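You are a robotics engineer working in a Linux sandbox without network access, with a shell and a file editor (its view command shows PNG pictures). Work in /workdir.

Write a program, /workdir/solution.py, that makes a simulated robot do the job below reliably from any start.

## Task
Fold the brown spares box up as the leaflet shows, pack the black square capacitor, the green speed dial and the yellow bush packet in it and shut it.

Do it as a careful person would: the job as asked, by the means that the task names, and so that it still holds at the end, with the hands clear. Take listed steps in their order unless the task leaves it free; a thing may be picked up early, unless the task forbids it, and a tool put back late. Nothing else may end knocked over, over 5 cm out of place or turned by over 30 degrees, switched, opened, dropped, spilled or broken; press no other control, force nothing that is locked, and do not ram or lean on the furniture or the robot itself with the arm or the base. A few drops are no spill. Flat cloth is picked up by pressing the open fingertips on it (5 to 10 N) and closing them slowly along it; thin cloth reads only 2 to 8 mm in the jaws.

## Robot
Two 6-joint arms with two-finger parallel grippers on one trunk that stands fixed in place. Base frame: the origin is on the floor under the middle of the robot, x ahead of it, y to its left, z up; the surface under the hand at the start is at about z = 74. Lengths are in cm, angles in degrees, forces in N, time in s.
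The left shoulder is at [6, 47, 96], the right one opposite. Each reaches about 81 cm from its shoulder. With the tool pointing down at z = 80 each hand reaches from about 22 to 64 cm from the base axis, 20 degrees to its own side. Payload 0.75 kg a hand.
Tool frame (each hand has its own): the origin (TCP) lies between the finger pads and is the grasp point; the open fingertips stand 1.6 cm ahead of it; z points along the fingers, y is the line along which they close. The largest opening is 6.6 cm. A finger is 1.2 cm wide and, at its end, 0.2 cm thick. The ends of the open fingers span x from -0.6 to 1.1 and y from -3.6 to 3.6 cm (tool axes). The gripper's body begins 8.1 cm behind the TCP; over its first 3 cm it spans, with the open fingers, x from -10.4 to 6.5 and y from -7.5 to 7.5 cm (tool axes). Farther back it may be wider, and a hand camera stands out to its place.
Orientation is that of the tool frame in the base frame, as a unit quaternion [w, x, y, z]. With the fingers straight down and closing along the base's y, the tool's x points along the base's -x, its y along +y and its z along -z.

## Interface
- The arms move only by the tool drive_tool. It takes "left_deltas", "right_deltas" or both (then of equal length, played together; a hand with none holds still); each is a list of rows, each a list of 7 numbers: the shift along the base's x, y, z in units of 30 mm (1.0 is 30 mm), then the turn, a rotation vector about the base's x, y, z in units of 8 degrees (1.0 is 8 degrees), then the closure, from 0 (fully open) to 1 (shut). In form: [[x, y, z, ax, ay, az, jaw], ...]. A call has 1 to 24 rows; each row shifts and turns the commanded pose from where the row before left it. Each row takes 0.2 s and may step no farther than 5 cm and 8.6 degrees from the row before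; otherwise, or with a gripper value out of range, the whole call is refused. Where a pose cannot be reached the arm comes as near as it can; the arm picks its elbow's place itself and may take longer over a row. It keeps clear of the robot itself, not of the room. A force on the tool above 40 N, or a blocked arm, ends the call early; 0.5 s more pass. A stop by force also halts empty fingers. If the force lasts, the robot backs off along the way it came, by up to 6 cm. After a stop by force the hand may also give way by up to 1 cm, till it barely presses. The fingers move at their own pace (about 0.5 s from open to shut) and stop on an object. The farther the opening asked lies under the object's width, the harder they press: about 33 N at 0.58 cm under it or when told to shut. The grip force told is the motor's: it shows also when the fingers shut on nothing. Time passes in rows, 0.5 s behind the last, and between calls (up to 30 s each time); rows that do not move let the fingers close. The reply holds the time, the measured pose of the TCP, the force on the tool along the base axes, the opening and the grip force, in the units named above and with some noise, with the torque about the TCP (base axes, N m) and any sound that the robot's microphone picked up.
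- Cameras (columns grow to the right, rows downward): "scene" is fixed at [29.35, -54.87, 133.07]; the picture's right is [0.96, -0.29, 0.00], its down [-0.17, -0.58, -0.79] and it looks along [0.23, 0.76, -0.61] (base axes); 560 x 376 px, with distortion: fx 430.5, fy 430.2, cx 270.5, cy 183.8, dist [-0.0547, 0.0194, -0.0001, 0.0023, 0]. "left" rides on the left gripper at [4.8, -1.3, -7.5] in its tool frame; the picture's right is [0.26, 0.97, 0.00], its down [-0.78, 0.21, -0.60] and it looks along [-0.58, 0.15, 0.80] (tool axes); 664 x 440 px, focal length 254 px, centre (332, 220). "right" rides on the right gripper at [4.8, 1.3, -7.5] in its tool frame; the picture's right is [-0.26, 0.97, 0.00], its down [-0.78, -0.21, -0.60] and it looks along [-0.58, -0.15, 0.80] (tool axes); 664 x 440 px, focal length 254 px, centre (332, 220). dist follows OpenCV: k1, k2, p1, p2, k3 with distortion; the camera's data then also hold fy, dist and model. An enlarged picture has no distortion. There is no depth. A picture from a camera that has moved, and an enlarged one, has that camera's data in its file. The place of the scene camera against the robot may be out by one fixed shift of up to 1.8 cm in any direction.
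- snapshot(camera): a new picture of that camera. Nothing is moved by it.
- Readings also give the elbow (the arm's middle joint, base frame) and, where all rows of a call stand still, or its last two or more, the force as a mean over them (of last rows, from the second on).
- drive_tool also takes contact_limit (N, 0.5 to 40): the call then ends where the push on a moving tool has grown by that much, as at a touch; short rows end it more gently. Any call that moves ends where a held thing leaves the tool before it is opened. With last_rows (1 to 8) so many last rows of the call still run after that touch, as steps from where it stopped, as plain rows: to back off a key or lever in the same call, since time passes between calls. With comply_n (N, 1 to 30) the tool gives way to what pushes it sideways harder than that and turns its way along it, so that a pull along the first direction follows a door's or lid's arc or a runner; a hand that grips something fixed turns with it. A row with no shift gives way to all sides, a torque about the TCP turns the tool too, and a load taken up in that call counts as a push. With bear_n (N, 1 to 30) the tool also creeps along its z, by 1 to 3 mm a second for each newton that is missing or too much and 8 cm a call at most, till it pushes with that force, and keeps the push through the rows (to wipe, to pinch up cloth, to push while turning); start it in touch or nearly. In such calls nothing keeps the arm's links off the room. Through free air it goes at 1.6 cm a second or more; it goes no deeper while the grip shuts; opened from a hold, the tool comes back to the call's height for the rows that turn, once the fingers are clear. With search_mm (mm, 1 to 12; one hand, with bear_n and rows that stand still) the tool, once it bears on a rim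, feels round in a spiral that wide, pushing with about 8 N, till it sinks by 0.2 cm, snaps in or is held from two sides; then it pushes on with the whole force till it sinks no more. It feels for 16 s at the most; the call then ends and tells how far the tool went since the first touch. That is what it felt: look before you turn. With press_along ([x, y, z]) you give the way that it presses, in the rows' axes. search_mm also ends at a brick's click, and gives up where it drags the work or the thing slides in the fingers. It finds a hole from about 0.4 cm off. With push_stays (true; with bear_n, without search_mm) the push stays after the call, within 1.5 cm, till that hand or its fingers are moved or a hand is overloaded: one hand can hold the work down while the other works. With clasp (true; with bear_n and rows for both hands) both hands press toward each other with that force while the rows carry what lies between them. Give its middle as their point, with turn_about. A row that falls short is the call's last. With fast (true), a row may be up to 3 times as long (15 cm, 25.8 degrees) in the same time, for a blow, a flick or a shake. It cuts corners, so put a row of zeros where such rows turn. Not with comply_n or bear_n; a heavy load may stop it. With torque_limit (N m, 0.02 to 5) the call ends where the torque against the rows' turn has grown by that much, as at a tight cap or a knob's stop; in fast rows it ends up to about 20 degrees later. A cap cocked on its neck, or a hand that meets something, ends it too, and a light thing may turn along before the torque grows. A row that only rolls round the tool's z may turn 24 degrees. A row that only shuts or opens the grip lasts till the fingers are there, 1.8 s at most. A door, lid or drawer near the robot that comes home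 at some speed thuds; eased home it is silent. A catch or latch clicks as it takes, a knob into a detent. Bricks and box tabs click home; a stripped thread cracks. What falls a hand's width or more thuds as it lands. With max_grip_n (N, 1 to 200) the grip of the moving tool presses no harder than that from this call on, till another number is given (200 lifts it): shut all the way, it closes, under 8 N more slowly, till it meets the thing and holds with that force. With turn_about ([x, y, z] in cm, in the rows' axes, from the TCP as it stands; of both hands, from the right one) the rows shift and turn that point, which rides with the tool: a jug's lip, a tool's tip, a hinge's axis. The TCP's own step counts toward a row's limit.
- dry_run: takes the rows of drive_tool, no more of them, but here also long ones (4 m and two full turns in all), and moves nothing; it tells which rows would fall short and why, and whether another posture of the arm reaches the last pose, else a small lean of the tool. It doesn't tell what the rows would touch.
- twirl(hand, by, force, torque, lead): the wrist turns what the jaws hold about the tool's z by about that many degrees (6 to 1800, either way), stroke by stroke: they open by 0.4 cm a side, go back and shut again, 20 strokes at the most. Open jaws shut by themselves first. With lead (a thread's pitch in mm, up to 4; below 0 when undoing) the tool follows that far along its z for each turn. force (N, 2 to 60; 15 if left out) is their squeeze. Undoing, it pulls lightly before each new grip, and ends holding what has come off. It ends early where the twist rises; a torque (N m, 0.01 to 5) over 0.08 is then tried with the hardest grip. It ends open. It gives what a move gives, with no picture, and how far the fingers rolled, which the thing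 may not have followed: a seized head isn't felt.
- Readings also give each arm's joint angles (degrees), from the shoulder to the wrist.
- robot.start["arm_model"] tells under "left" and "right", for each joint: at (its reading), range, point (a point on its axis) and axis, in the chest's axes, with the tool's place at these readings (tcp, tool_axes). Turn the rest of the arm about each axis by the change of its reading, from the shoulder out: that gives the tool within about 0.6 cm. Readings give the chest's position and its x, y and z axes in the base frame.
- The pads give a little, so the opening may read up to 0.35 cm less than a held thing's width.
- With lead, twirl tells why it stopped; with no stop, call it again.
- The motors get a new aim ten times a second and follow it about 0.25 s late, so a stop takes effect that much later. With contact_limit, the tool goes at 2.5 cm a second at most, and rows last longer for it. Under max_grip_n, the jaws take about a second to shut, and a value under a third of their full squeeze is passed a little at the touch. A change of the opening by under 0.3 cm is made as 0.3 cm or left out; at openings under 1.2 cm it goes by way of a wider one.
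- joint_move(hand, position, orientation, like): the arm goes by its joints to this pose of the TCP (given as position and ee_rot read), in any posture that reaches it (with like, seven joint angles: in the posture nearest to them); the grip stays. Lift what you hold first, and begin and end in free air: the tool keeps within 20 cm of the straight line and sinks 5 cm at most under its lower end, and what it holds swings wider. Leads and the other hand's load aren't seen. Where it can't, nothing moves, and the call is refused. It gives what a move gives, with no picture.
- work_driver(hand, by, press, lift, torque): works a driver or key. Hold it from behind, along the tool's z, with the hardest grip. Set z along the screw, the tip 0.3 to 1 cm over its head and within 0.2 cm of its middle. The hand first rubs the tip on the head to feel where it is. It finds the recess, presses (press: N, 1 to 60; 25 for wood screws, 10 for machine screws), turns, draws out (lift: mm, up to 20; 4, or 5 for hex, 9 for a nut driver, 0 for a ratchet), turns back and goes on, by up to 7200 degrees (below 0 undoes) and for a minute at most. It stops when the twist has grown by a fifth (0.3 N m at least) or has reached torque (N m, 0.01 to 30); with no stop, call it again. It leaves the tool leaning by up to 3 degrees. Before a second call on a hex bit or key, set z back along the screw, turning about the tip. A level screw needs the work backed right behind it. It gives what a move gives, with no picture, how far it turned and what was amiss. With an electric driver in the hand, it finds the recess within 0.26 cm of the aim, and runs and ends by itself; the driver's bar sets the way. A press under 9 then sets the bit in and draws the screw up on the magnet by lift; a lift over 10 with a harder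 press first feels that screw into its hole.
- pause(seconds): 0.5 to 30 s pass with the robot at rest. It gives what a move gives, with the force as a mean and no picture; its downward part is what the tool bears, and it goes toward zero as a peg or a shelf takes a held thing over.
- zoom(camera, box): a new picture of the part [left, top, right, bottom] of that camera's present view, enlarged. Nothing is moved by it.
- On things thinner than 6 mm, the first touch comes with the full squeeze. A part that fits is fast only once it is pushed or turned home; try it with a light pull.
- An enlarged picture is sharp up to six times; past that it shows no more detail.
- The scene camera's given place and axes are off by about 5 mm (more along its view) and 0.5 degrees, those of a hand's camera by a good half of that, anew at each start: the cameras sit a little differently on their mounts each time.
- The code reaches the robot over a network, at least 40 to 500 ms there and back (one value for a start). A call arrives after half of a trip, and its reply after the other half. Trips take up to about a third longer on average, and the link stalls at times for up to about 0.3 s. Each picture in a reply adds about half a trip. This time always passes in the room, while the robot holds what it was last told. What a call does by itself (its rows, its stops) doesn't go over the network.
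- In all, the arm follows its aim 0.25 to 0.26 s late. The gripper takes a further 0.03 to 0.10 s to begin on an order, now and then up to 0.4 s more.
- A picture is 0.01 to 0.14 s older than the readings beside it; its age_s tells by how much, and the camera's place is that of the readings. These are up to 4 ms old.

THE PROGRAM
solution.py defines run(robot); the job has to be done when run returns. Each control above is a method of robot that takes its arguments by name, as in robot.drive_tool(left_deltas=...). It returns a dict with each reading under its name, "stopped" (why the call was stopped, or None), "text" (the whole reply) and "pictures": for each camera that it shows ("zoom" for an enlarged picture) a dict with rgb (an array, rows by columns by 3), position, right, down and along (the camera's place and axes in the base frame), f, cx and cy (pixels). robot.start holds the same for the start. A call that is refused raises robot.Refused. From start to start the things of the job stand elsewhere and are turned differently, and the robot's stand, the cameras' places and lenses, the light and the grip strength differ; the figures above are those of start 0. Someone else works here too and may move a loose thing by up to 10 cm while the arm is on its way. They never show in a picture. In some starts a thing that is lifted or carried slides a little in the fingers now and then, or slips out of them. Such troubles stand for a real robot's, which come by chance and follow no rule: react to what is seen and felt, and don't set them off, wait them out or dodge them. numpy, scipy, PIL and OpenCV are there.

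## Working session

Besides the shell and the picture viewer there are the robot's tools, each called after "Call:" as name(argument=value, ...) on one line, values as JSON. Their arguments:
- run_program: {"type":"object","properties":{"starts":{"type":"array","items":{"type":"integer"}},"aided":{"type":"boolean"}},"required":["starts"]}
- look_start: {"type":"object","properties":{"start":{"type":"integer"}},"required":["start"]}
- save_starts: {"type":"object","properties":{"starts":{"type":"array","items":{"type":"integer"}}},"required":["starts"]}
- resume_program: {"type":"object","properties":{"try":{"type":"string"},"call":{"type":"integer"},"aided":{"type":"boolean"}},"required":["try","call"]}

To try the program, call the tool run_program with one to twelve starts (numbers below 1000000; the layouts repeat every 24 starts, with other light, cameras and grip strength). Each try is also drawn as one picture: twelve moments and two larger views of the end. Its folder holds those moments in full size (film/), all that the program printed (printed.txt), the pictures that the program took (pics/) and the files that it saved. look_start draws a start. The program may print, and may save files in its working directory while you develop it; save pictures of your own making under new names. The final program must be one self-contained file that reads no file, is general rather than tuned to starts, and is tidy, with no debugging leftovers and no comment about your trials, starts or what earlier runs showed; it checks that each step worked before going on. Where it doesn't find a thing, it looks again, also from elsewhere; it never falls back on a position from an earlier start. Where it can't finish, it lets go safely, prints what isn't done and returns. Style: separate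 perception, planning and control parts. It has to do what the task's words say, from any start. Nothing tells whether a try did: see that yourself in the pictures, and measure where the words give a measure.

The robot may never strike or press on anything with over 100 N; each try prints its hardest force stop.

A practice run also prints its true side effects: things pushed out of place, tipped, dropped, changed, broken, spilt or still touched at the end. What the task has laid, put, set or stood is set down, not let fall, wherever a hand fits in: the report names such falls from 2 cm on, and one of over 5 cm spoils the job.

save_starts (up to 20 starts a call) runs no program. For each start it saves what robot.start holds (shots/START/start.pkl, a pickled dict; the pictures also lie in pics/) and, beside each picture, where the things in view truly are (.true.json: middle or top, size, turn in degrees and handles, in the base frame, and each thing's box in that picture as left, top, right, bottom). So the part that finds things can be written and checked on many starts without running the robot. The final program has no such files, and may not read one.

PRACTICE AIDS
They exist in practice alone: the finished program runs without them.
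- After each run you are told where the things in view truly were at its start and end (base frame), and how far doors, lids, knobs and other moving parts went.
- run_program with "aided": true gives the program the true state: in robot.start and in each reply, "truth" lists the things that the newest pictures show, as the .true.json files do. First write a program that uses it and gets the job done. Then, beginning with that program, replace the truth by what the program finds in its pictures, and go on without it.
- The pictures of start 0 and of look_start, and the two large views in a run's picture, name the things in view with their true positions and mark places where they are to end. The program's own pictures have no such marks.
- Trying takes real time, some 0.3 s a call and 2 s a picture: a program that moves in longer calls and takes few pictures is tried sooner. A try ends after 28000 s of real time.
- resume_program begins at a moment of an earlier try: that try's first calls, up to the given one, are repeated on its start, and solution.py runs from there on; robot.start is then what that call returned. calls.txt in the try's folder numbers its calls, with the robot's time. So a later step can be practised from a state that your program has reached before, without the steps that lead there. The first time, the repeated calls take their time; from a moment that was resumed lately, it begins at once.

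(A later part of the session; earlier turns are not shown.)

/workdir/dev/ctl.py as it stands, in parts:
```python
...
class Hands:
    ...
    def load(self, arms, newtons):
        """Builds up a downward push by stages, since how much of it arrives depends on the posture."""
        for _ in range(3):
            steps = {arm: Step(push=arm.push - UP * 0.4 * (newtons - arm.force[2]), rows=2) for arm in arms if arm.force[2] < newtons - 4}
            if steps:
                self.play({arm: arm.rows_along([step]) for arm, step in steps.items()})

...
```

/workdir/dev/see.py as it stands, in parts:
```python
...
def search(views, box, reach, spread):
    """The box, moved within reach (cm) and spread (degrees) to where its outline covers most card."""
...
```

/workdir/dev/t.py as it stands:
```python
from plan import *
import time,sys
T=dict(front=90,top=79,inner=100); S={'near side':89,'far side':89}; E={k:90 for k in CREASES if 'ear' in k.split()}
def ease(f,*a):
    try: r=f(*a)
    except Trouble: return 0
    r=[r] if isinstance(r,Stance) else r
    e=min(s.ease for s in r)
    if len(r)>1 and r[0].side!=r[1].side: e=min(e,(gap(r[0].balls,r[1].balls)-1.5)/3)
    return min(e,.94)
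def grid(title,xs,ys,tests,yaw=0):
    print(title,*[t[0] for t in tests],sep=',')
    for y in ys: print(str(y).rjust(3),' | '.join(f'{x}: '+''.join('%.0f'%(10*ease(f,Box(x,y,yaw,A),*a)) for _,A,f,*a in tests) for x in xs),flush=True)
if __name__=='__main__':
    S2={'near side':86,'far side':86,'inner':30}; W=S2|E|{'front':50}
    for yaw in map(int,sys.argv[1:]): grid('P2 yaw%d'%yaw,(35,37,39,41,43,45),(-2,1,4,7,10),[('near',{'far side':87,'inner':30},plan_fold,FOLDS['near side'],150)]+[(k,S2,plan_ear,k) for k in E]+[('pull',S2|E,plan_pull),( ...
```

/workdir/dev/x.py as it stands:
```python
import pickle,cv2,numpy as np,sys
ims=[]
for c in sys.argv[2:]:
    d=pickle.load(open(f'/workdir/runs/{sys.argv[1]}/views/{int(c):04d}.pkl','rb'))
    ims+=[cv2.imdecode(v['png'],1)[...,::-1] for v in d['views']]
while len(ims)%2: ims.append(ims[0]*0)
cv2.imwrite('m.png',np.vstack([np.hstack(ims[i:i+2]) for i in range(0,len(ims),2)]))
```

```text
truly, parts that move: brown spares box left back ear turns from 90 (shut) to 0 (open) degrees: 0 at the start, -36 to 151.2 on the way, 89 at the end; brown spares box left side turns from 90 (shut) to 0 (open) degrees: -0 at the start, -0 to 148.7 on the way, 89 at the end; brown spares box left lid wing turns from 90 (shut) to 0 (open) degrees: 0 at the start, 0 to 172 on the way, 96.4 at the end; brown spares box inner wall turns from 90 (shut) to 0 (open) degrees: -0 at the start, -0 to 136.7 on the way, 76.7 at the end; brown spares box back wall turns from 90 (shut) to 0 (open) degrees: -0 at the start, -1 to 53.8 on the way, 18.4 at the end; brown spares box left front ear turns from 90 (shut) to 0 (open) degrees: -0 at the start, -36.1 to 148 on the way, 86.9 at the end; brown spares box wall top turns from 90 (shut) to 0 (open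) degrees: -0 at the start, -1.1 to 80.4 on the way, 43.9 at the end; brown spares box front wall turns from 90 (shut) to 0 (open) degrees: -0 at the start, -0 to 90.6 on the way, 47.2 at the end

start 59: the program ran to its end; ended at 1614 s after 931 calls; force stops 0; side effects: none; picture: runs/085_start59/film.png
truly, at the start (base frame, cm): brown spares box middle [38.8, 7.9, 74.1], turned 12.0 degrees; black square capacitor middle [61.2, 13.5, 74.9], turned 157.0 degrees; brown spares box inside top [38.7, 8.0, 74.3], turned 12.0 degrees; green speed dial middle [62.4, 24.7, 74.9], turned -31.0 degrees; yellow bush packet middle [59.1, -3.0, 74.9], turned 77.0 degrees; brown spares box left front ear middle [30.4, -4.9, 74.1], turned to -0.0 degrees (shut 90.0, open 0.0); brown spares box inner wall middle [42.2, -8.5, 74.1], turned to -0.0 degrees (shut 90.0, open 0.0); brown spares box wall top middle [41.6, -5.6, 74.1], turned to -0.0 degrees (shut 90.0, open 0.0); brown spares box front wall middle [41.0, -2.7, 74.1], turned to -0.0 degrees (shut 90.0, open 0.0); brown spares box back wall middle [36.5, 18.5, 74.1], turned to -0.0 degrees (shut 90.0, open 0.0); brown spares box lid middle [34.4, 28.5, 74.1], turned to 0.0 degrees (shut 90.0, open 0.0); brown spares box left side middle [28.2, 5.6, 74.1], turned to -0.0 degrees (shut 90.0, open 0.0); brown spares box left back ear middle [26.0, 16.2, 74.1], turned to 0.0 degrees (shut 90.0, open 0.0); brown spares box right back ear middle [47.1, 20.6, 74.1], turned to 0.0 degrees (shut 90.0, open 0.0); brown spares box left lid wing middle [24.8, 26.9, 74.1], turned to 0.0 degrees (shut 90.0, open 0.0); brown spares box right lid wing middle [43.8, 30.9, 74.1], turned to 0.0 degrees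 (shut 90.0, open 0.0)
truly, at the end (base frame, cm): brown spares box inside top [40.5, -4.1, 74.3], turned -4.0 degrees; brown spares box wall top middle [39.9, -12.1, 79.5], turned to 75.0 degrees (shut 90.0, open 0.0); brown spares box lid middle [40.5, -3.5, 79.1], turned to 94.7 degrees (shut 90.0, open 0.0); brown spares box inner wall middle [39.9, -11.7, 77.0], turned to 104.0 degrees (shut 90.0, open 0.0); brown spares box front wall middle [39.9, -12.4, 76.8], turned to 89.7 degrees (shut 90.0, open 0.0); brown spares box lid flap middle [40.0, -11.2, 76.6], turned to 85.2 degrees (shut 90.0, open 0.0); brown spares box left lid wing middle [33.0, -3.3, 77.1], turned to 95.1 degrees (shut 90.0, open 0.0); brown spares box left side middle [32.4, -3.7, 76.8], turned to 91.4 degrees (shut 90.0, open 0.0); brown spares box back wall middle [41.0, 4.0, 76.8], turned to 87.8 degrees (shut 90.0, open 0.0); brown spares box right side middle [48.6, -4.8, 76.8], turned to 89.7 degrees (shut 90.0, open 0.0); small folded blue t-shirt middle [45.0, -37.0, 77.1], turned -89.0 degrees; small folded grey t-shirt middle [45.3, -36.6, 75.0], turned -91.0 degrees; leaflet middle [78.8, 10.0, 87.3], turned -94.0 degrees
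truly, parts that move: brown spares box left front ear turns from 90 (shut) to 0 (open) degrees: -0 at the start, -52.9 to 154.4 on the way, 89.6 at the end; brown spares box inner wall turns from 90 (shut) to 0 (open) degrees: -0 at the start, -0 to 136.5 on the way, 104 at the end; brown spares box wall top turns from 90 (shut) to 0 (open) degrees: -0 at the start, -1.6 to 80.8 on the way, 75 at the end; brown spares box front wall turns from 90 (shut) to 0 (open) degrees: -0 at the start, -0 to 90.6 on the way, 89.7 at the end; brown spares box back wall turns from 90 (shut) to 0 (open) degrees: -0 at the start, -1.4 to 90.5 on the way, 87.8 at the end; brown spares box lid turns from 90 (shut) to 0 (open) degrees: 0 at the start, -0.4 to 94.7 on the way, 94.7 at the end; brown spares box left side turns from 90 (shut) to 0 (open) degrees: -0 at the start, -0 to 153.1 on the way, 91.4 at the end; brown spares box left back ear turns from 90 (shut) to 0 (open) degrees: 0 at the start, -52.8 to 151.7 on the way, 89.5 at the end

start 60: the program ran to its end; ended at 1561 s after 1007 calls; force stops 1, the hardest at 46 N; side effects: none; picture: runs/085_start60/film.png
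truly, at the start (base frame, cm): brown spares box middle [39.7, 0.5, 74.1], turned 10.0 degrees; black square capacitor middle [53.6, 21.4, 74.9], turned 83.0 degrees; brown spares box inside top [39.7, 0.7, 74.3], turned 10.0 degrees; green speed dial middle [59.1, 0.8, 74.9], turned -56.0 degrees; yellow bush packet middle [60.5, 26.7, 74.9], turned -5.0 degrees; brown spares box right lid wing middle [45.7, 23.3, 74.1], turned to 0.0 degrees (shut 90.0, open 0.0); brown spares box lid flap middle [34.5, 31.1, 74.1], turned to 0.0 degrees (shut 90.0, open 0.0); brown spares box lid middle [36.2, 21.4, 74.1], turned to 0.0 degrees (shut 90.0, open 0.0); brown spares box left side middle [29.1, -1.3, 74.1], turned to -0.0 degrees (shut 90.0, open 0.0); brown spares box left front ear middle [30.9, -11.9, 74.1], turned to -0.0 degrees (shut 90.0, open 0.0); brown spares box right back ear middle [48.6, 12.9, 74.1], turned to 0.0 degrees (shut 90.0, open 0.0); brown spares box front wall middle [41.5, -10.1, 74.1], turned to -0.0 degrees (shut 90.0, open 0.0); brown spares box left back ear middle [27.3, 9.3, 74.1], turned to 0.0 degrees (shut 90.0, open 0.0); long spacer middle [36.8, 56.5, 78.6], turned 90.0 degrees; brown spares box wall top middle [42.0, -13.1, 74.1], turned to -0.0 degrees (shut 90.0, open 0.0); brown spares box left lid wing middle [26.5, 20.1, 74.1], turned to 0.0 degrees (shut 90.0, open 0.0)
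truly, at the end (base frame, cm): brown spares box inside top [40.1, -5.3, 74.3], turned -5.0 degrees; brown spares box wall top middle [39.5, -13.2, 79.6], turned to 73.9 degrees (shut 90.0, open 0.0); brown spares box lid middle [40.2, -4.7, 79.1], turned to 94.7 degrees (shut 90.0, open 0.0); brown spares box inner wall middle [39.5, -12.9, 77.0], turned to 105.1 degrees (shut 90.0, open 0.0); brown spares box front wall middle [39.4, -13.6, 76.8], turned to 89.7 degrees (shut 90.0, open 0.0); brown spares box lid flap middle [39.5, -12.4, 76.6], turned to 85.2 degrees (shut 90.0, open 0.0); brown spares box left lid wing middle [32.7, -4.3, 77.1], turned to 95.1 degrees (shut 90.0, open 0.0); brown spares box left side middle [32.1, -4.7, 76.8], turned to 91.4 degrees (shut 90.0, open 0.0); brown spares box back wall middle [40.8, 2.8, 76.8], turned to 87.8 degrees (shut 90.0, open 0.0); brown spares box right side middle [48.3, -6.1, 76.8], turned to 89.7 degrees (shut 90.0, open 0.0); small folded blue t-shirt middle [40.0, -32.0, 77.1], turned -89.0 degrees; small folded grey t-shirt middle [40.3, -31.6, 75.0], turned -91.0 degrees; leaflet middle [78.0, 10.0, 87.3], turned -89.0 degrees
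truly, parts that move: brown spares box right lid wing turns from 90 (shut) to 0 (open) degrees: 0 at the start, 0 to 172 on the way, 95.9 at the end; brown spares box lid flap turns from 90 (shut) to 0 (open) degrees: 0 at the start, 0 to 129.7 on the way, 85.2 at the end; brown spares box lid turns from 90 (shut) to 0 (open) degrees: 0 at the start, -1.3 to 94.7 on the way, 94.7 at the end; brown spares box left side turns from 90 (shut) to 0 (open) degrees: -0 at the start, -0 to 152.9 on the way, 91.4 at the end; brown spares box left front ear turns from 90 (shut) to 0 (open) degrees: -0 at the start, -52.2 to 152.6 on the way, 89.6 at the end; brown spares box right back ear turns from 90 (shut) to 0 (open) degrees: 0 at the start, -27.9 to 152.2 on the way, 89.5 at the end; brown spares box front wall turns from 90 (shut) to 0 (open) degrees: -0 at the start, -0 to 90.5 on the way, 89.7 at the end; brown spares box left back ear turns from 90 (shut) to 0 (open) degrees: 0 at the start, -52.1 to 153.3 on the way, 89.5 at the end

start 61: the program ran to its end; ended at 1554 s after 930 calls; force stops 0; side effects: none; picture: runs/085_start61/film.png
truly, at the start (base frame, cm): brown spares box middle [38.4, 10.4, 74.1], turned -6.0 degrees; black square capacitor middle [58.1, 14.9, 74.9], turned -168.0 degrees; brown spares box inside top [38.4, 10.6, 74.3], turned -6.0 degrees; green speed dial middle [56.4, -4.7, 74.9], turned 56.0 degrees; yellow bush packet middle [61.0, 5.1, 74.9], turned 3.0 degrees; brown spares box lid middle [40.7, 31.4, 74.1], turned to 0.0 degrees (shut 90.0, open 0.0); brown spares box back wall middle [39.6, 21.2, 74.1], turned to -0.0 degrees (shut 90.0, open 0.0); brown spares box left lid wing middle [31.1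, 32.8, 74.1], turned to 0.0 degrees (shut 90.0, open 0.0); brown spares box left back ear middle [28.8, 22.3, 74.1], turned to 0.0 degrees (shut 90.0, open 0.0); brown spares box inner wall middle [36.5, -6.2, 74.1], turned to -0.0 degrees (shut 90.0, open 0.0); brown spares box wall top middle [36.8, -3.3, 74.1], turned to -0.0 degrees (shut 90.0, open 0.0); brown spares box front wall middle [37.2, -0.3, 74.1], turned to -0.0 degrees (shut 90.0, open 0.0); brown spares box right lid wing middle [50.4, 30.7, 74.1], turned to 0.0 degrees (shut 90.0, open 0.0); brown spares box right back ear middle [50.3, 19.9, 74.1], turned to 0.0 degrees (shut 90.0, open 0.0); brown spares box lid flap middle [41.8, 41.2, 74.1], turned to 0.0 degrees (shut 90.0, open 0.0); brown spares box left front ear middle [26.4, 0.9, 74.1], turned to -0.0 degrees (shut 90.0, open 0.0)
truly, at the end (base frame, cm): brown spares box inside top [41.4, -3.7, 74.3], turned 0.0 degrees; brown spares box wall top middle [41.4, -11.7, 79.5], turned to 77.1 degrees (shut 90.0, open 0.0); brown spares box lid middle [41.4, -3.1, 79.1], turned to 94.7 degrees (shut 90.0, open 0.0); brown spares box inner wall middle [41.4, -11.3, 77.0], turned to 101.9 degrees (shut 90.0, open 0.0); brown spares box left lid wing middle [33.9, -3.4, 77.1], turned to 94.2 degrees (shut 90.0, open 0.0); brown spares box front wall middle [41.4, -12.0, 76.8], turned to 89.6 degrees (shut 90.0, open 0.0); brown spares box back wall middle [41.4, 4.4, 76.8], turned to 87.8 degrees (shut 90.0, open 0.0); brown spares box left side middle [33.3, -3.8, 76.8], turned to 91.4 degrees (shut 90.0, open 0.0); brown spares box lid flap middle [41.4, -10.9, 76.6], turned to 85.1 degrees (shut 90.0, open 0.0); brown spares box right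 side middle [49.6, -3.9, 76.8], turned to 89.7 degrees (shut 90.0, open 0.0); small folded blue t-shirt middle [40.0, -32.0, 77.1], turned -89.0 degrees; small folded grey t-shirt middle [40.3, -31.6, 75.0], turned -91.0 degrees; leaflet middle [78.1, 14.9, 87.3], turned -90.0 degrees
truly, parts that move: brown spares box lid turns from 90 (shut) to 0 (open) degrees: 0 at the start, -0.4 to 94.7 on the way, 94.7 at the end; brown spares box back wall turns from 90 (shut) to 0 (open) degrees: -0 at the start, -1.6 to 90.5 on the way, 87.8 at the end; brown spares box left lid wing turns from 90 (shut) to 0 (open) degrees: 0 at the start, 0 to 170.6 on the way, 94.2 at the end; brown spares box left back ear turns from 90 (shut) to 0 (open) degrees: 0 at the start, -41.3 to 149.8 on the way, 89.5 at the end; brown spares box inner wall turns from 90 (shut) to 0 (open) degrees: -0 at the start, -0 to 133.3 on the way, 101.9 at the end; brown spares box wall top turns from 90 (shut) to 0 (open) degrees: -0 at the start, -1.7 to 80.9 on the way, 77.1 at the end; brown spares box front wall turns from 90 (shut) to 0 (open) degrees: -0 at the start, -0 to 90.5 on the way, 89.6 at the end; brown spares box right lid wing turns from 90 (shut) to 0 (open) degrees: 0 at the start, 0 to 167.1 on the way, 91.8 at the end

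start 62: the program ran to its end; ended at 819 s after 555 calls; force stops 6, the hardest at 56 N; side effects: none; picture: runs/085_start62/film.png
truly, at the start (base frame, cm): brown spares box middle [36.4, 18.2, 74.1], turned 22.0 degrees; black square capacitor middle [58.2, 23.1, 74.9], turned 102.0 degrees; brown spares box inside top [36.4, 18.4, 74.3], turned 22.0 degrees; green speed dial middle [57.2, 8.1, 74.9], turned 21.0 degrees; yellow bush packet middle [57.8, 15.1, 74.9], turned 165.0 degrees; brown spares box left front ear middle [30.4, 4.2, 74.1], turned to -0.0 degrees (shut 90.0, open 0.0); brown spares box right lid wing middle [37.6, 41.8, 74.1], turned to 0.0 degrees (shut 90.0, open 0.0); brown spares box lid middle [28.6, 37.9, 74.1], turned to -0.0 degrees (shut 90.0, open 0.0); brown spares box back wall middle [32.4, 28.3, 74.1], turned to -0.0 degrees (shut 90.0, open 0.0); brown spares box right back ear middle [42.5, 32.2, 74.1], turned to 0.0 degrees (shut 90.0, open 0.0); brown spares box wall top middle [41.6, 5.4, 74.1], turned to -0.0 degrees (shut 90.0, open 0.0); brown spares box inner wall middle [42.7, 2.7, 74.1], turned to -0.0 degrees (shut 90.0, open 0.0); brown spares box front wall middle [40.5, 8.2, 74.1], turned to -0.0 degrees (shut 90.0, open 0.0); brown spares box left side middle [26.4, 14.2, 74.1], turned to -0.0 degrees (shut 90.0, open 0.0); brown spares box lid flap middle [25.0, 47.0, 74.1], turned to 0.0 degrees (shut 90.0, open 0.0); brown spares box left lid wing middle [19.4, 34.6, 74.1], turned to 0.0 degrees (shut 90.0, open 0.0)
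truly, at the end (base frame, cm): brown spares box middle [43.9, 4.3, 74.2], turned 3.0 degrees; black square capacitor middle [58.2, 23.1, 74.9], turned 102.0 degrees; brown spares box inside top [43.9, 4.4, 74.3], turned 3.0 degrees; green speed dial middle [57.2, 8.1, 74.9], turned 21.0 degrees; yellow bush packet middle [57.7, 15.1, 74.9], turned 165.0 degrees; brown spares box left front ear middle [38.5, -4.0, 77.3], turned to 87.0 degrees (shut 90.0, open 0.0); brown spares box left side middle [35.2, 3.8, 76.8], turned to 78.2 degrees (shut 90.0, open 0.0); brown spares box right back ear middle [48.9, 12.4, 77.0], turned to 89.7 degrees (shut 90.0, open 0.0); brown spares box left back ear middle [37.7, 11.8, 77.3], turned to 89.4 degrees (shut 90.0, open 0.0); brown spares box right front ear middle [49.7, -3.5, 77.0], turned to 84.9 degrees (shut 90.0, open 0.0); brown spares box lid middle [42.8, 25.4, 74.1], turned to 0.0 degrees (shut 90.0, open 0.0); brown spares box back wall middle [43.3, 15.1, 74.2], turned to -0.0 degrees (shut 90.0, open 0.0); brown spares box right lid wing middle [52.5, 26.2, 74.2], turned to 0.1 degrees (shut 90.0, open 0.0); brown spares box front wall middle [44.5, -6.6, 74.2], turned to 0.1 degrees (shut 90.0, open 0.0); brown spares box wall top middle [44.6, -9.5, 74.2], turned to 8.2 degrees (shut 90.0, open 0.0); brown spares box inner wall middle [44.8, -12.4, 74.8], turned to 4.2 degrees (shut 90.0, open 0.0)
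truly, parts that move: brown spares box left front ear turns from 90 (shut) to 0 (open) degrees: -0 at the start, -41.3 to 147.7 on the way, 87 at the end; brown spares box right lid wing turns from 90 (shut) to 0 (open) degrees: 0 at the start, 0 to 0.1 on the way, 0.1 at the end; brown spares box lid turns from 90 (shut) to 0 (open) degrees: -0 at the start, -0.3 to 0.1 on the way, 0 at the end; brown spares box back wall turns from 90 (shut) to 0 (open) degrees: -0 at the start, -1.3 to -0 on the way, -0 at the end; brown spares box right back ear turns from 90 (shut) to 0 (open) degrees: 0 at the start, -25 to 151.7 on the way, 89.7 at the end; brown spares box wall top turns from 90 (shut) to 0 (open) degrees: -0 at the start, -0 to 26.3 on the way, 8.2 at the end; brown spares box inner wall turns from 90 (shut) to 0 (open) degrees: -0 at the start, -0 to 21 on the way, 4.2 at the end; brown spares box front wall turns from 90 (shut) to 0 (open) degrees: -0 at the start, -0 to 4.7 on the way, 0.1 at the end

start 63: the program ran to its end; ended at 1627 s after 1034 calls; force stops 0; side effects: none; picture: runs/085_start63/film.png
truly, at the start (base frame, cm): brown spares box middle [36.2, 13.9, 74.1], turned -3.0 degrees; black square capacitor middle [59.9, 21.8, 74.9], turned -24.0 degrees; brown spares box inside top [36.2, 14.1, 74.3], turned -3.0 degrees; green speed dial middle [61.3, 13.7, 74.9], turned 66.0 degrees; yellow bush packet middle [58.9, 0.2, 74.9], turned 102.0 degrees; brown spares box lid middle [37.5, 35.0, 74.1], turned to 0.0 degrees (shut 90.0, open 0.0); brown spares box right lid wing middle [47.2, 34.8, 74.1], turned to 0.0 degrees (shut 90.0, open 0.0); brown spares box lid flap middle [38.0, 44.8, 74.1], turned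 to 0.0 degrees (shut 90.0, open 0.0); brown spares box back wall middle [36.8, 24.7, 74.1], turned to -0.0 degrees (shut 90.0, open 0.0); brown spares box left lid wing middle [27.7, 35.9, 74.1], turned to 0.0 degrees (shut 90.0, open 0.0); brown spares box right back ear middle [47.6, 24.0, 74.1], turned to 0.0 degrees (shut 90.0, open 0.0); long spacer middle [36.8, 56.5, 78.6], turned 90.0 degrees; brown spares box left back ear middle [26.1, 25.3, 74.1], turned to 0.0 degrees (shut 90.0, open 0.0); brass thumb nut middle [31.8, 56.5, 75.5], turned 90.0 degrees; long spacer middle [36.8, 61.5, 78.6], turned 90.0 degrees; small round capacitor middle [49.8, 60.5, 76.0], turned -90.0 degrees
truly, at the end (base frame, cm): brown spares box inside top [40.2, -4.5, 74.3], turned -3.0 degrees; brown spares box wall top middle [39.9, -12.5, 79.5], turned to 74.3 degrees (shut 90.0, open 0.0); brown spares box lid middle [40.3, -4.0, 79.2], turned to 94.2 degrees (shut 90.0, open 0.0); brown spares box inner wall middle [39.9, -12.1, 77.0], turned to 104.6 degrees (shut 90.0, open 0.0); brown spares box front wall middle [39.8, -12.8, 76.8], turned to 89.7 degrees (shut 90.0, open 0.0); brown spares box lid flap middle [39.9, -11.7, 76.7], turned to 85.7 degrees (shut 90.0, open 0.0); brown spares box left lid wing middle [32.7, -3.9, 77.1], turned to 94.6 degrees (shut 90.0, open 0.0); brown spares box left side middle [32.2, -4.3, 76.8], turned to 91.4 degrees (shut 90.0, open 0.0); brown spares box back wall middle [40.6, 3.6, 76.8], turned to 87.8 degrees (shut 90.0, open 0.0); brown spares box right side middle [48.4, -5.1, 76.8], turned to 89.7 degrees (shut 90.0, open 0.0); small folded blue t-shirt middle [40.0, -32.0, 77.1], turned -89.0 degrees; small folded grey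 t-shirt middle [40.3, -31.6, 75.0], turned -91.0 degrees; leaflet middle [77.8, 17.3, 87.3], turned -92.0 degrees
truly, parts that move: brown spares box lid turns from 90 (shut) to 0 (open) degrees: 0 at the start, -0.4 to 94.7 on the way, 94.2 at the end; brown spares box right lid wing turns from 90 (shut) to 0 (open) degrees: 0 at the start, 0 to 172 on the way, 95.2 at the end; brown spares box lid flap turns from 90 (shut) to 0 (open) degrees: 0 at the start, 0 to 133.6 on the way, 85.7 at the end; brown spares box back wall turns from 90 (shut) to 0 (open) degrees: -0 at the start, -1.3 to 90.5 on the way, 87.8 at the end; brown spares box left lid wing turns from 90 (shut) to 0 (open) degrees: 0 at the start, 0 to 172 on the way, 94.6 at the end; brown spares box right back ear turns from 90 (shut) to 0 (open) degrees: 0 at the start, -26.6 to 150.9 on the way, 89.5 at the end; brown spares box left back ear turns from 90 (shut) to 0 (open) degrees: 0 at the start, -39.3 to 149.7 on the way, 89.5 at the end; brown spares box left front ear turns from 90 (shut) to 0 (open) degrees: -0 at the start, -39.4 to 148.7 on the way, 89.6 at the end

start 66: the program ran to its end; ended at 1708 s after 955 calls; force stops 0; side effects: none; picture: runs/085_start66/film.png
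truly, at the start (base frame, cm): brown spares box middle [36.1, 19.3, 74.1], turned -17.0 degrees; black square capacitor middle [56.9, 13.3, 74.9], turned 2.0 degrees; brown spares box inside top [36.2, 19.5, 74.3], turned -17.0 degrees; green speed dial middle [61.8, 1.3, 74.9], turned 131.0 degrees; yellow bush packet middle [51.6, 1.0, 74.9], turned -152.0 degrees; brown spares box inner wall middle [31.3, 3.2, 74.1], turned to -0.0 degrees (shut 90.0, open 0.0); brown spares box right front ear middle [43.4, 5.9, 74.1], turned to -0.0 degrees (shut 90.0, open 0.0); small folded blue t-shirt middle [40.0, -32.0, 77.1], turned -89.0 degrees; brown spares box wall top middle [32.2, 6.0, 74.1], turned to -0.0 degrees (shut 90.0, open 0.0); brown spares box back wall middle [39.2, 29.7, 74.1], turned to -0.0 degrees (shut 90.0, open 0.0); small folded grey t-shirt middle [40.3, -31.5, 75.0], turned -91.0 degrees; brown spares box left back ear middle [28.8, 32.7, 74.1], turned to 0.0 degrees (shut 90.0, open 0.0); brown spares box front wall middle [33.0, 8.9, 74.1], turned to -0.0 degrees (shut 90.0, open 0.0); brown spares box lid middle [42.2, 39.5, 74.1], turned to 0.0 degrees (shut 90.0, open 0.0); brown spares box left side middle [25.8, 22.4, 74.1], turned to -0.0 degrees (shut 90.0, open 0.0); brown spares box right back ear middle [49.5, 26.5, 74.1], turned to 0.0 degrees (shut 90.0, open 0.0)
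truly, at the end (base frame, cm): brown spares box middle [39.3, -6.4, 74.1], turned -4.0 degrees; brown spares box inside top [39.3, -6.3, 74.3], turned -4.0 degrees; brown spares box wall top middle [38.8, -14.3, 79.5], turned to 75.0 degrees (shut 90.0, open 0.0); brown spares box lid middle [39.4, -5.7, 79.1], turned to 94.7 degrees (shut 90.0, open 0.0); brown spares box inner wall middle [38.8, -13.9, 77.0], turned to 103.9 degrees (shut 90.0, open 0.0); brown spares box front wall middle [38.8, -14.6, 76.8], turned to 89.7 degrees (shut 90.0, open 0.0); brown spares box left lid wing middle [31.9, -5.5, 77.1], turned to 95.7 degrees (shut 90.0, open 0.0); brown spares box lid flap middle [38.9, -13.4, 76.6], turned to 85.2 degrees (shut 90.0, open 0.0); brown spares box left side middle [31.3, -5.9, 76.8], turned to 91.4 degrees (shut 90.0, open 0.0); brown spares box back wall middle [39.9, 1.8, 76.8], turned to 87.8 degrees (shut 90.0, open 0.0); brown spares box right side middle [47.5, -7.0, 76.8], turned to 89.7 degrees (shut 90.0, open 0.0); small folded blue t-shirt middle [40.0, -32.0, 77.1], turned -89.0 degrees; small folded grey t-shirt middle [40.3, -31.5, 75.0], turned -91.0 degrees; leaflet middle [77.7, 14.0, 87.3], turned -90.0 degrees
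truly, parts that move: brown spares box inner wall turns from 90 (shut) to 0 (open) degrees: -0 at the start, -0 to 127.3 on the way, 103.9 at the end; brown spares box right front ear turns from 90 (shut) to 0 (open) degrees: -0 at the start, -26 to 142.8 on the way, 89.6 at the end; brown spares box wall top turns from 90 (shut) to 0 (open) degrees: -0 at the start, -1.2 to 80.6 on the way, 75 at the end; brown spares box back wall turns from 90 (shut) to 0 (open) degrees: -0 at the start, -1.5 to 90.5 on the way, 87.8 at the end; brown spares box left back ear turns from 90 (shut) to 0 (open) degrees: 0 at the start, -40.3 to 150.8 on the way, 89.5 at the end; brown spares box front wall turns from 90 (shut) to 0 (open) degrees: -0 at the start, -0 to 90.5 on the way, 89.7 at the end; brown spares box lid turns from 90 (shut) to 0 (open) degrees: 0 at the start, -0.5 to 94.7 on the way, 94.7 at the end; brown spares box left side turns from 90 (shut) to 0 (open) degrees: -0 at the start, -0 to 149.7 on the way, 91.4 at the end
```

```bash
cd /workdir/dev; ./S 085_start54 130 | sed -n '/> roll/,$p' | head -24 | cut -c1-200; echo; ./S 085_start56 130 | sed -n '/> roll/,$p' | head -22 | cut -c1-200
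```

```text
> roll TXT 733.7 ['heard: click, click']
L 750s c515 q0.97/257 (42.3,3.2,4) front=90 top=80(-4) inner=99 ffe=90 
> carry L 774s c528 q0.96/239 (34.7,-3.1,0) inner=100(-5) ns=89(+4) 
> pack black square capacitor   item black [63.2 26.7][ 0.6 -0.3 -0.9]
  item black [63.2 26.5][ 0.6 -0.5 -1. ]
L 819s c562 q0.96/243 (34.7,-3.1,0) inner=100(-6) 
> pack green speed dial   item green [60.1 -1.2][0.1 0.1 1. ]
L 857s c590 q0.96/246 (34.7,-3.1,0) inner=100(-5) ns=89(+4) 
> pack yellow bush packet   item yellow [64.2 -9.3][ 0.2 -0.1 -2. ]
L 889s c612 q0.97/226 (34.7,-3.1,0) inner=100(-5) ns=89(+4) 
> pack yellow bush packet   item yellow [63.9 -9.2][ 0.2 -0.1  1. ]
L 930s c642 q0.97/238 (34.7,-3.1,0) inner=100(-5) ns=89(+4) 
> fold far wing 170 1 > carry L 955s c657 q0.97/226 (39.5,-4.3,-2) top=77 inner=102(-7) 
L 1060s c727 q0.94/252 (40.6,-3.4,1) inner=102(-7) ns=89(+5) fw=96 
> fold near wing 170 1 L 1134s c776 q0.93/252 (40.6,-3.6,1) inner=102(-6) nw=95(+3) 
> fold flap 128 L 1194s c820 q0.95/261 (40.7,-2.5,0) inner=102(-6) flap=70 ns=89(+4) nbe=89(+4) fbe=90 
> lift_lid L 1249s c850 q0.93/230 (40.7,-2.1,0) front=90(-4) inner=102(-5) back=23(-16) lid=-0(+21) ns=91(+3) nbe=89(+4) nw=95(+5) fbe=90(+6)
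> lift_lid > carry L 1276s c863 q0.96/207 (39.4,-4.5,-1) front=90(-4) inner=103(-6) back=22(-15) lid=-1(+20) nbe=89(+4) nw=95(+6) fbe=90(+6) MISS
> carry L 1298s c876 q0.96/208 (39.8,-4.7,-1) front=90(-4) top=74 inner=105(-7) back=22(-15) lid=-1(+20) ns=91(+4) nw=95(+6) fbe=90(+5) MI
> carry L 1327s c891 q0.95/205 (39.9,-4.6,-2) front=90(-4) inner=106(-9) back=21(-15) lid=-1(+21) ns=91(+4) nw=95(+6) fbe=90(+5) MISS
> carry L 1348s c904 q0.97/207 (39.9,-4.8,-2) front=90(-4) inner=106(-9) back=21(-15) lid=-1(+20) flap=70(-4) nw=95(+6) fbe=90(+5) MISS
> carry L 1375s c922 q0.79/253 (39.9,-5.3,-2)[ 0.  -2.7 -0.3] front=52(+31) top=45(+31) inner=71(+27) back=23(-16) lid=-0(+19) flap=70(-4)
> carry TXT 1382.5 ['stopped in row 1 (right hand):  40 N 
L 1396s c935 q0.87/225 (40.5,-3.9,-2)[ 0.  -2.6  0.2] front=49(+33) top=47(+29) inner=68(+30) back=22 lid=-1 flap=70(-5) nbe=89(-2

> roll TXT 935.7 ['heard: click, click']
L 955s c504 q0.91/256 (43.5,2.1,0) front=90 top=80(-4) inner=100(-5) nfe=90 fs=89(+5) 
> carry L 985s c517 q0.88/236 (34.5,-3.5,-1) inner=101(-6) ns=89(+4) fs=89(+5) 
> pack black square capacitor   item black [69.2 26.4][ 1.   0.5 -1.5]
L 1040s c547 q0.90/242 (34.5,-3.5,-1)[0.5 0.1 0.9] inner=101(-7) fs=89(+5) 
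> pack green speed dial   item green [57.3 -8.7][0.6 0.4 4. ]
L 1087s c575 q0.88/250 (34.5,-3.5,-1)[ 0.5 -0.   0.8] inner=101(-6) fs=89(+5) 
> pack yellow bush packet   item yellow [62.9 12.9][0.1 0.1 1.4]
L 1127s c597 q0.91/254 (34.5,-3.5,-1)[0.5 0.1 0.9] inner=101(-7) ns=89(-6) fs=89(+5) 
> pack yellow bush packet   item yellow [58.4 18.7][-0.1 -0.2  1.1]
L 1184s c626 q0.88/224 (34.5,-3.4,-1)[0.5 0.2 0.8] front=90(-4) inner=101(-6) fs=89(+6) 
> fold far wing 170 1 > carry L 1212s c639 q0.96/227 (39.4,-4.8,-1)[0.5 0.  0.3] top=76 inner=103(-7) fs=89(+6) 
L 1338s c704 q0.93/237 (40.5,-4.1,3)[0.6 0.1 0.4] inner=103(-7) fs=89(+6) fw=97(+6) 
> fold near wing 170 1 > carry L 1366s c717 q0.94/250 (39.3,-4.6,-3)[0.6 0.1 0. ] inner=104(-9) fs=89(+6) fw=97(+7) 
L 1493s c784 q0.92/272 (40.0,-4.2,-4)[0.6 0.2 0.5] front=90(-4) inner=104(-10) nw=97(+3) fs=89(+6) fw=97(+8) 
> fold flap 128 L 1569s c829 q0.87/245 (40.1,-3.7,-4)[0.5 0.1 0. ] front=90(-5) inner=104(-9) flap=69 nbe=89 fs=89(+6) fbe=84(+3) fw=97(+8) 
> lift_lid L 1633s c858 q0.84/229 (40.3,-2.9,-4)[0.9 0.3 1.5] front=90(-5) inner=104(-9) back=22(-13) lid=-0(+15) nbe=89 fs=89(+11) fbe=85(+5
> lift_lid > carry L 1661s c871 q0.94/221 (39.0,-4.9,-3)[0.7 0.2 0.1] front=90(-5) top=73(+3) inner=106(-9) back=22(-12) lid=-1(+15) fs=89(+7) fbe=84
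> carry L 1689s c884 q0.94/226 (39.2,-4.9,-2)[ 0.7  0.2 -0.1] front=90(-4) top=72(+4) inner=107(-10) back=21(-11) lid=-1(+14) fs=88(+8) fb
> carry L 1716s c897 q0.76/215 (39.2,-5.5,-3)[ 0.4 -2.3 -0.3] front=52(+33) top=44(+32) inner=72(+25) back=22(-13) lid=-1(+14) nfe=87(+3) 
> carry TXT 1726.0 ['stopped in row 1 (right hand):  41 N 
L 1743s c910 q0.84/247 (39.7,-4.2,-3)[ 0.6 -2.4 -0.3] front=50(+35) top=47(+29) inner=73(+25) back=21(-16) lid=-1(+6) nbe=89(-29) 
```

```bash
cd /workdir/dev; ./S 085_start62 150 | head -24 | cut -c1-230
```

```text
## runs/085_start62
offset [-0.2 -0.1] [-0.4  0.   0.2  2.1  0.5 -1.9] [ 0.8  0.7  0.  -1.1 -2.   1.5]
L 30s c22 q0.95/262 (36.2,18.1,22) 
> fold far side 152 10 > drag L 65s c43 q0.98/262 (34.8,10.1,2) 
L 187s c116 q0.97/265 (34.8,10.6,4) fs=86 ffe=-11(+23) fbe=-11 MISS
> fold inner L 233s c153 q0.98/252 (35.0,10.7,6) top=12(-12) inner=7(+15) ffe=-11(+23) MISS
> fold near side 152 10 > drag L 270s c174 q0.98/249 (42.0,2.7,2) top=12(-12) inner=7(+16) ffe=-11(+23) MISS
L 355s c224 q0.97/233 (42.8,2.9,2) top=12(-12) inner=7(+16) ns=89 nfe=-20 nbe=-20 ffe=-11(+23) MISS
> fold_ear far front ear 140 L 408s c257 q0.98/239 (43.0,2.7,2) top=12(-12) inner=7(+16) fs=79 ffe=85(-3) MISS
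> fold_ear near front ear 132 L 457s c287 q0.97/267 (43.3,2.5,1) top=12(-12) inner=7(+16) ns=81(+3) nfe=87(+3) MISS
> fold_ear far back ear 133 L 504s c317 q0.97/264 (43.2,2.6,2) top=12(-12) inner=7(+17) fs=74 fbe=90 MISS
> fold_ear near back ear 131 L 552s c347 q0.98/276 (43.4,2.2,1) top=12(-12) inner=7(+17) ns=78(+4) nbe=90 MISS
> nudge far side 97 L 586s c372 q0.97/259 (43.2,2.4,3) top=12(-12) inner=7(+17) ns=78(+5) fs=87 MISS
> pull TXT 606.8 ['stopped in row 2 (right hand):  56 N 
L 630s c403 q0.97/253 (43.4,2.6,3) front=0(+6) top=12(-12) inner=7(+8) ns=78(+6) MISS
> pull TXT 650.4 ['stopped in row 1 (right hand):  50 N 
L 673s c433 q0.97/253 (43.6,3.0,3) front=0(+3) top=12(-12) inner=7 ns=78(+6) MISS
> pull TXT 690.0 ['stopped in row 2 (right hand):  52 N 
L 708s c462 q0.98/253 (43.7,3.3,3) front=0(+3) top=12(-11) inner=7(+9) ns=78(+5) MISS
> pull TXT 725.5 ['stopped in row 1 (right hand):  51 N 
L 745s c493 q0.97/254 (43.6,3.7,3) front=0(+3) top=8(-8) inner=4(+8) ns=78(+5) 
> pull TXT 762.6 ['stopped in row 1 (right hand):  48 N 
L 782s c524 q0.98/254 (43.6,3.9,3) front=0(+6) top=8(-8) inner=4 ns=78(+6) 
> pull TXT 799.9 ['stopped in row 1 (right hand):  54 N 
```

```bash
cd /workdir/dev; for r in 54 60 63; do echo "# $r"; awk '/heard: click/{f=1} f&&/^>/{s=$2} f&&/^  *[0-9]+ .* top=/{match($0,/top=[0-9]+/); t=substr($0,RSTART,RLENGTH); match($0,/F\[[^]]*\] w[0-9.]*/); printf "%s:%s %s %s | ", s,$1,substr($0,RSTART,RLENGTH),t}' ../runs/085_start$r/more.txt | cut -c1-700; echo; done; n=$(grep -n "> fold inner" ../runs/085_start62/more.txt | head -1 | cut -d: -f1); sed -n "$((n+16)),$((n+42))p" ../runs/085_start62/more.txt | cut -c1-120;  ./M 085_start62 384 392 110
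```

```text
# 54
:505 F[5 6 0.] w0.8 top=81 | :506 F[-3 -4 1.] w3.0 top=80 | carry:522 F[-2 -2 1.] w2.9 top=79 | carry:650 F[-2 -1 1.] w0.9 top=78 | carry:651 F[-2 -2 1.] w3.0 top=77 | carry:857 F[-2 -1 2.] w2.9 top=76 | carry:870 F[-1 -1 2.] w3.0 top=74 | carry:885 F[-1 -2 1.] w2.9 top=73 | carry:896 F[-2 -2 5.] w0.8 top=74 | carry:898 F[-1 -1 0.] w3.0 top=72 | carry:913 F[ 3 3 -0.] w3.0 top=60 | carry:914 F[ 2 1 -3.] w3.0 top=46 | carry:915 F[-5 3 -2.] w6.6 top=45 | carry:925 F[-7 -8 29.] w3.4 top=50 | carry:926 F[-0 -0 1.] w3.5 top=54 | carry:927 F[-1 -1 1.] w5.0 top=53 | carry:928 F[-0 1 -3.] w5.0 top=47 | shut:945 F[ 0 -2 12.] w0.0 top=45 | shut:947 F[-1 -2 18.] w0.0 top=42 | shut:951 F[-3 2 2.] w0.0 to

# 60
:529 F[ 5 -5 -4.] w0.0 top=79 | carry:543 F[-1 -2 0.] w3.1 top=78 | carry:647 F[-2 -3 2.] w0.9 top=77 | carry:649 F[3 3 0.] w3.0 top=76 | carry:730 F[ 1 -1 1.] w3.0 top=74 | 

# 63
carry:538 F[0 0 3.] w0.8 top=79 | carry:540 F[ 1 1 -1.] w3.0 top=78 | carry:642 F[-1 -1 1.] w3.0 top=76 | carry:724 F[ 4 3 -1.] w3.0 top=75 | lift_lid:872 F[-2 -4 5.] w0.0 top=74 | 

  132 206.0 r[ -0.4 -20.1 -0.3] F[ 0 -0 6.] w6.6 b3 
  133 207.3 r[ -0.6 -19.3 -0.4] F[-5 -3 1.] w6.6 b2 
  134 208.5 r[ -0.4 -19.1 -0.8] F[-6 -9 6.] w6.6 b2 box=(35.1,10.5,4)
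  135 209.9 r[ -0.4 -19.1 -0.7] F[ -7 -14  6.] w6.6 b2 
  136 211.3 r[ -0.4 -19.1 -0.6] F[ -7 -14 -7.] w6.6 b12 front=1
  137 212.7 r[ -0.2 -19  -0.1] F[ -4 -16 -1.] w6.6 b12 front=3 box=(35.1,10.6,5)
  138 214.1 r[ -0 -18.9  0.3] F[ -3 -15 -3.] w6.6 b12 top=2 inner=2 box=(35.2,10.6,5)
  139 215.5 r[ 0 -18.9  0.4] F[ -2 -15 -3.] w6.6 b12 top=3 inner=3 box=(35.2,10.7,5)
  140 216.9 r[ 0.1 -18.7  0.9] F[ -3 -16  0.] w6.6 b12 front=0 top=9 inner=9
  141 218.4 r[ 0.1 -16.4  2.9] F[ 2 -6 0.] w6.6 b12 front=5 top=26 inner=21 box=(35.3,10.7,6)
  142 220.0 r[ -0 -19.8  2.9] F[ 5 4 -2.] w6.6  front=0 top=12 inner=7
  143 221.2 r[ 0.1 -19.8  9.9] F[ 0 1 -3.] w6.6  
travel r tilt44 az123 x[-0.9 -0.4  0.1] f0 e4.4
  144 223.0 r[ 5.4 -29.6 17.7] F[ 6 1 -1.] w6.6  
travel r tilt31 az66 x[-0.8 -0.4 -0.4] f0 e2.3
  146 225.2 r[ -8.3 -25.5 19.9] F[ 3 1 -0.] w6.6  
G 225s c147 q0.91/133 (35.1,10.6,6) top=12(-12) inner=7(+11) ffe=-11(+23) MISS
  148 227.9 l[-0.1 3.9 8.5] F[ 1 -1 -4.] w0.0  box=(35.2,10.8,6)
travel l tilt29 az-117 x[-1.   0.2  0.1] f0 e3.8 r tilt21 az82 x[-0.9 -0.4 -0.2] f0 e2.3
  149 230.6 l[ 2.4 16.5 29.5] F[ 1 -1 -1.] w6.6 r[-8.9 -6.7 28.6] F[-2 -4 -3.] w6.6  
L 233s c153 q0.98/252 (35.0,10.7,6) top=12(-12) inner=7(+15) ffe=-11(+23) MISS
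STEP 3
> fold near side 152 10
> drag
travel r tilt23 az61 x[0.9 0.3 0.3] f0 e1.1 l tilt23 az2 x[-0.9 -0.  -0.4] f0 e0.9
  154 239.5 r[-0.2 -5.2 9 ] F[0 1 2.] w0.0 l[-0.3 15.1 9 ] F[ 0 -1 1.] w0.0  
G 240s c156 q0.94/104 (35.0,10.7,6) top=12(-12) inner=7(+15) ffe=-11(+23) MISS
384 l[0.2 -0 0.3] F[-5 8 26] w0.0 b22 
386 r[0.2 -20.5 3.7] F[-5 -3 27] w6.5 
387 r[0.3 -20.3 3.7] F[-10 -6 33] w6.5 
388 r[0.4 -20.2 3.8] F[-3 -2 0] w6.6 
389 l[-0.1 -0.4 0.7] F[0 -0 2] w1.5 box=(43.7,2.5,3)
390 r[0.4 -20.2 3.8] F[0 0 -0] w6.6 
391 l[-0.2 0.1 0.7] F[1 -4 -2] w1.5 box=(43.6,2.7,3)
392 l[-1.3 1.6 4.4] F[2 -4 -3] w1.5 
```

```bash
cd /workdir/dev; ls ../runs/085_start62/film; grep -n "stopped" ../runs/085_start62/log.txt | head -2 | cut -c1-400; sed -n 385,388p ../runs/085_start62/calls.txt | cut -c1-400; grep -B14 "^  386 " ../runs/085_start62/more.txt | grep travel;  grep -h -A1 "^> pull" ../runs/085_start*/more.txt | grep travel | cut -c1-60 | sort | uniq -c; ls ../runs/085_start62/pics | tail -5
```

```text
00_0s.png
01_45s.png
02_75s.png
03_125s.png
04_185s.png
05_257s.png
06_354s.png
07_480s.png
08_551s.png
09_628s.png
10_707s.png
11_819s.png
45:TXT 606.8 ['stopped in row 2 (right hand): the force on the tool passed its limit at 56 N (the readings are from after the stop); the commanded pose is now the measured one']
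46:PRINT 606.8 While trying to fold the front: stopped in row 2 (right hand): the force on the tool passed its limit at 56 N (the readings are from after the stop); the commanded pose is now the measured one
385 603.5 s snapshot
386 605.0 s drive_tool
387 605.9 s drive_tool
388 606.8 s drive_tool
travel r tilt19 az133 x[ 1.   0.1 -0.2] f1 e0.7 l tilt30 az-50 x[ 0.9 -0.1  0.4] f0 e0.7
      1 travel r tilt19 az130 x[-1.  -0.1  0.2] f-1 e0.8 l tilt30 az
      1 travel r tilt19 az131 x[ 1.   0.1 -0.2] f1 e0.8 l tilt30 az-
      1 travel r tilt19 az132 x[ 1.   0.1 -0.2] f1 e0.7 l tilt30 az-
      2 travel r tilt19 az133 x[ 1.   0.1 -0.2] f1 e0.6 l tilt30 az-
      3 travel r tilt19 az133 x[ 1.   0.1 -0.2] f1 e0.7 l tilt30 az-
      1 travel r tilt19 az135 x[ 1.   0.1 -0.2] f1 e0.6 l tilt30 az-
      1 travel r tilt28 az32 x[-0.9  0.1 -0.4] f-1 e0.6 l tilt37 az-
      1 travel r tilt28 az32 x[-0.9  0.1 -0.4] f-1 e0.7 l tilt37 az-
      1 travel r tilt28 az33 x[-0.9  0.1 -0.4] f-1 e0.6 l tilt37 az-
      4 travel r tilt28 az34 x[-0.9  0.  -0.4] f-1 e0.6 l tilt37 az-
      1 travel r tilt28 az34 x[-0.9  0.1 -0.4] f-1 e0.5 l tilt37 az-
597_left.png
598_right.json
598_right.png
599_scene.json
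599_scene.png
```

```bash
cd /workdir/dev; python x.py 085_start62 402; python - <<'E'
import pickle
d=pickle.load(open('/workdir/runs/085_start62/views/0402.pkl','rb'))
for k,t in d['T'].items():
    if 'shirt' in k or 'box'==k[-3:]: print(k,t['centre'],t.get('size'),t.get('yaw'))
E
grep -A12 "^> pull" ../runs/085_start61/more.txt | tail -3 | cut -c1-100;  grep -A18 "^> pull" ../runs/085_start61/more.txt | tail -6 | cut -c1-100
```

```text
brown spares box [43.6, 2.7, 74.2] [16.3, 16.3, 0.3] 3.0
small folded blue t-shirt [40.2, -26.2, 77.1] [18.9, 22.9, 2.1] -89.0
small folded grey t-shirt [40.3, -26.6, 75.0] [18.9, 22.9, 2.1] -91.0
  391 660.5 l[ 0.1 -0.2 -0.1] F[-1 3 19.] w0.0  
  392 662.4 l[ 0.1 -0.2 -0.1] F[-6 9 26.] w0.0 b22 
G 662s c393 q0.80/24 (42.9,3.0,3) ns=79(+5) ffe=83(+6) 
  394 664.3 r[ -0.1 -21.2  1.9] F[1 0 1.] w6.6  
  395 665.2 r[ -0.1 -21.1  0.9] F[ 2 -0 2.] w6.6  
  396 666.1 r[ -0.4 -21.2  0.5] F[-5 -2 1.] w6.6  
  397 667.1 r[ -0 -20.7  0.7] F[-4 -3 1.] w6.6  
  398 668.6 r[ 0.1 -18.8  1.5] F[-7 -4 1.] w6.6  top=1 inner=24
  399 670.1 r[ 0.3 -18.3  2.3] F[-2 -4 -2.] w6.6  top=3 inner=30
```

View /workdir/dev/m.png

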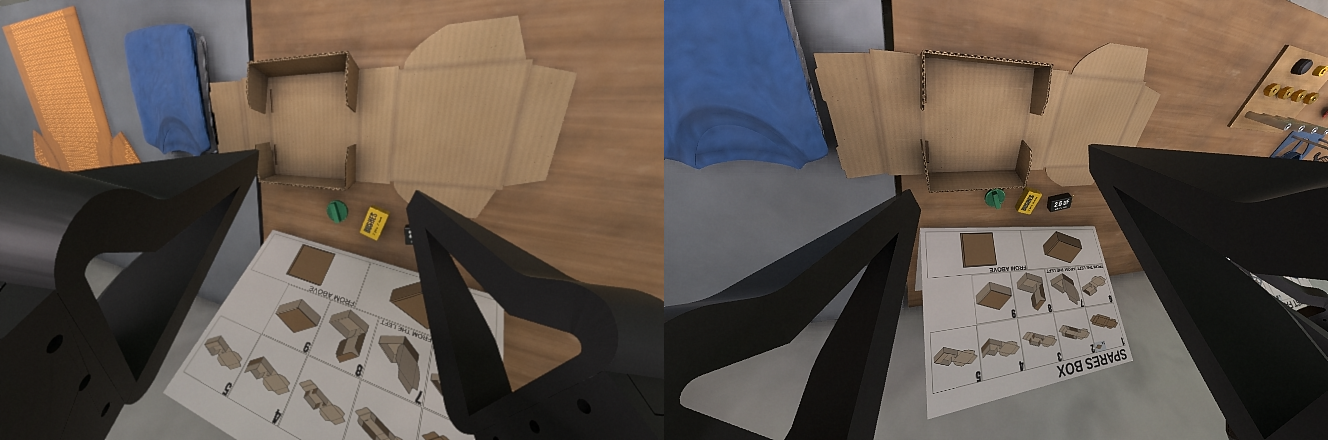

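```bash
cd /workdir/dev; python - <<'E'
import glob,json,pickle,re,collections
seen=collections.defaultdict(set)
def add(k,t):
    c=t.get('centre') or t.get('top')
    if c and -45<c[1]<0 and 'box' not in t['name'] and not re.search('capacitor|dial|packet|leaflet',t['name']) and 'grey t' not in t['name']: seen[k%24].add((t['name'][:18],round(c[0]),round(c[1]),tuple(round(s) for s in t.get('size',[]))))
for f in glob.glob('/workdir/shots/*/pics/*.true.json')+glob.glob('/workdir/shots/*/*.true.json'):
    d=json.load(open(f)); d=d if isinstance(d,list) else d.get('things',d.get('truth'))
    for t in d: add(int(f.split('/')[3]),t)
for r in glob.glob('/workdir/runs/0[78]*/views'):
    fs=sorted(glob.glob(r+'/*.pkl'))
    if fs:
        for t in pickle.load(open(fs[-1],'rb')).get('T',{}).values(): add(int(re.search(r'start(\d+)',r)[1]),t)
for k in sorted(seen): print(k,sorted(seen[k])[:3])
E
```

```text
0 [('small folded blue ', 40, -32, (19, 23, 2))]
1 [('small folded blue ', 40, -32, (19, 23, 2))]
2 [('small folded blue ', 40, -32, (19, 23, 2))]
3 [('small folded blue ', 40, -32, (19, 23, 2))]
4 [('small folded blue ', 40, -32, (19, 23, 2))]
5 [('small folded blue ', 40, -32, (19, 23, 2))]
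6 [('small folded blue ', 45, -37, (19, 23, 2))]
7 [('small folded blue ', 40, -32, (19, 23, 2))]
8 [('small folded blue ', 45, -37, (19, 23, 2))]
9 [('small folded blue ', 40, -32, (19, 23, 2))]
10 [('small folded blue ', 45, -32, (19, 23, 2))]
11 [('small folded blue ', 45, -37, (19, 23, 2))]
12 [('small folded blue ', 40, -32, (19, 23, 2))]
13 [('small folded blue ', 40, -32, (19, 23, 2))]
14 [('small folded blue ', 39, -25, (19, 23, 2))]
15 [('small folded blue ', 40, -32, (19, 23, 2))]
18 [('small folded blue ', 40, -32, (19, 23, 2))]
19 [('small folded blue ', 45, -37, (19, 23, 2))]
20 [('small folded blue ', 40, -32, (19, 23, 2))]
21 [('small folded blue ', 40, -32, (19, 23, 2))]
```

```bash
cd /workdir/dev
ls ../shots | tr '\n' ' '; python - <<'E'
import cv2,glob,numpy as np
ims=[]
for k in (14,16,17,22,23,0):
    f=glob.glob(f'/workdir/shots/{k}/pics/*scene.png')
    if f: im=cv2.imread(f[0]); cv2.putText(im,str(k),(10,30),0,1,(0,0,255),2); ims.append(cv2.resize(im,None,fx=.75,fy=.75))
cv2.imwrite('m.png',np.vstack([np.hstack(ims[:3]),np.hstack(ims[3:6])]))
E
(python t.py 2 | cut -c1-200) 
```

```text
0 1 10 11 12 13 14 15 16 17 18 19 2 20 21 22 23 3 4 5 6 7 8 9 P2 yaw2,near,near front ear,near back ear,far front ear,far back ear,pull,nudge n,f,roll
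 -2 35: 000990995 | 37: 098990995 | 39: 099990995 | 41: 999990995 | 43: 999880972 | 45: 999880900
  1 35: 000996995 | 37: 098996995 | 39: 099996995 | 41: 999896995 | 43: 999896995 | 45: 999686964
  4 35: 000997995 | 37: 098996995 | 39: 099896995 | 41: 999897995 | 43: 999797995 | 45: 999088995
  7 35: 000997995 | 37: 098897995 | 39: 099897995 | 41: 999798995 | 43: 999098795 | 45: 899098795
 10 35: 000897795 | 37: 098897795 | 39: 099798795 | 41: 999099695 | 43: 899098575 | 45: 899098475
```

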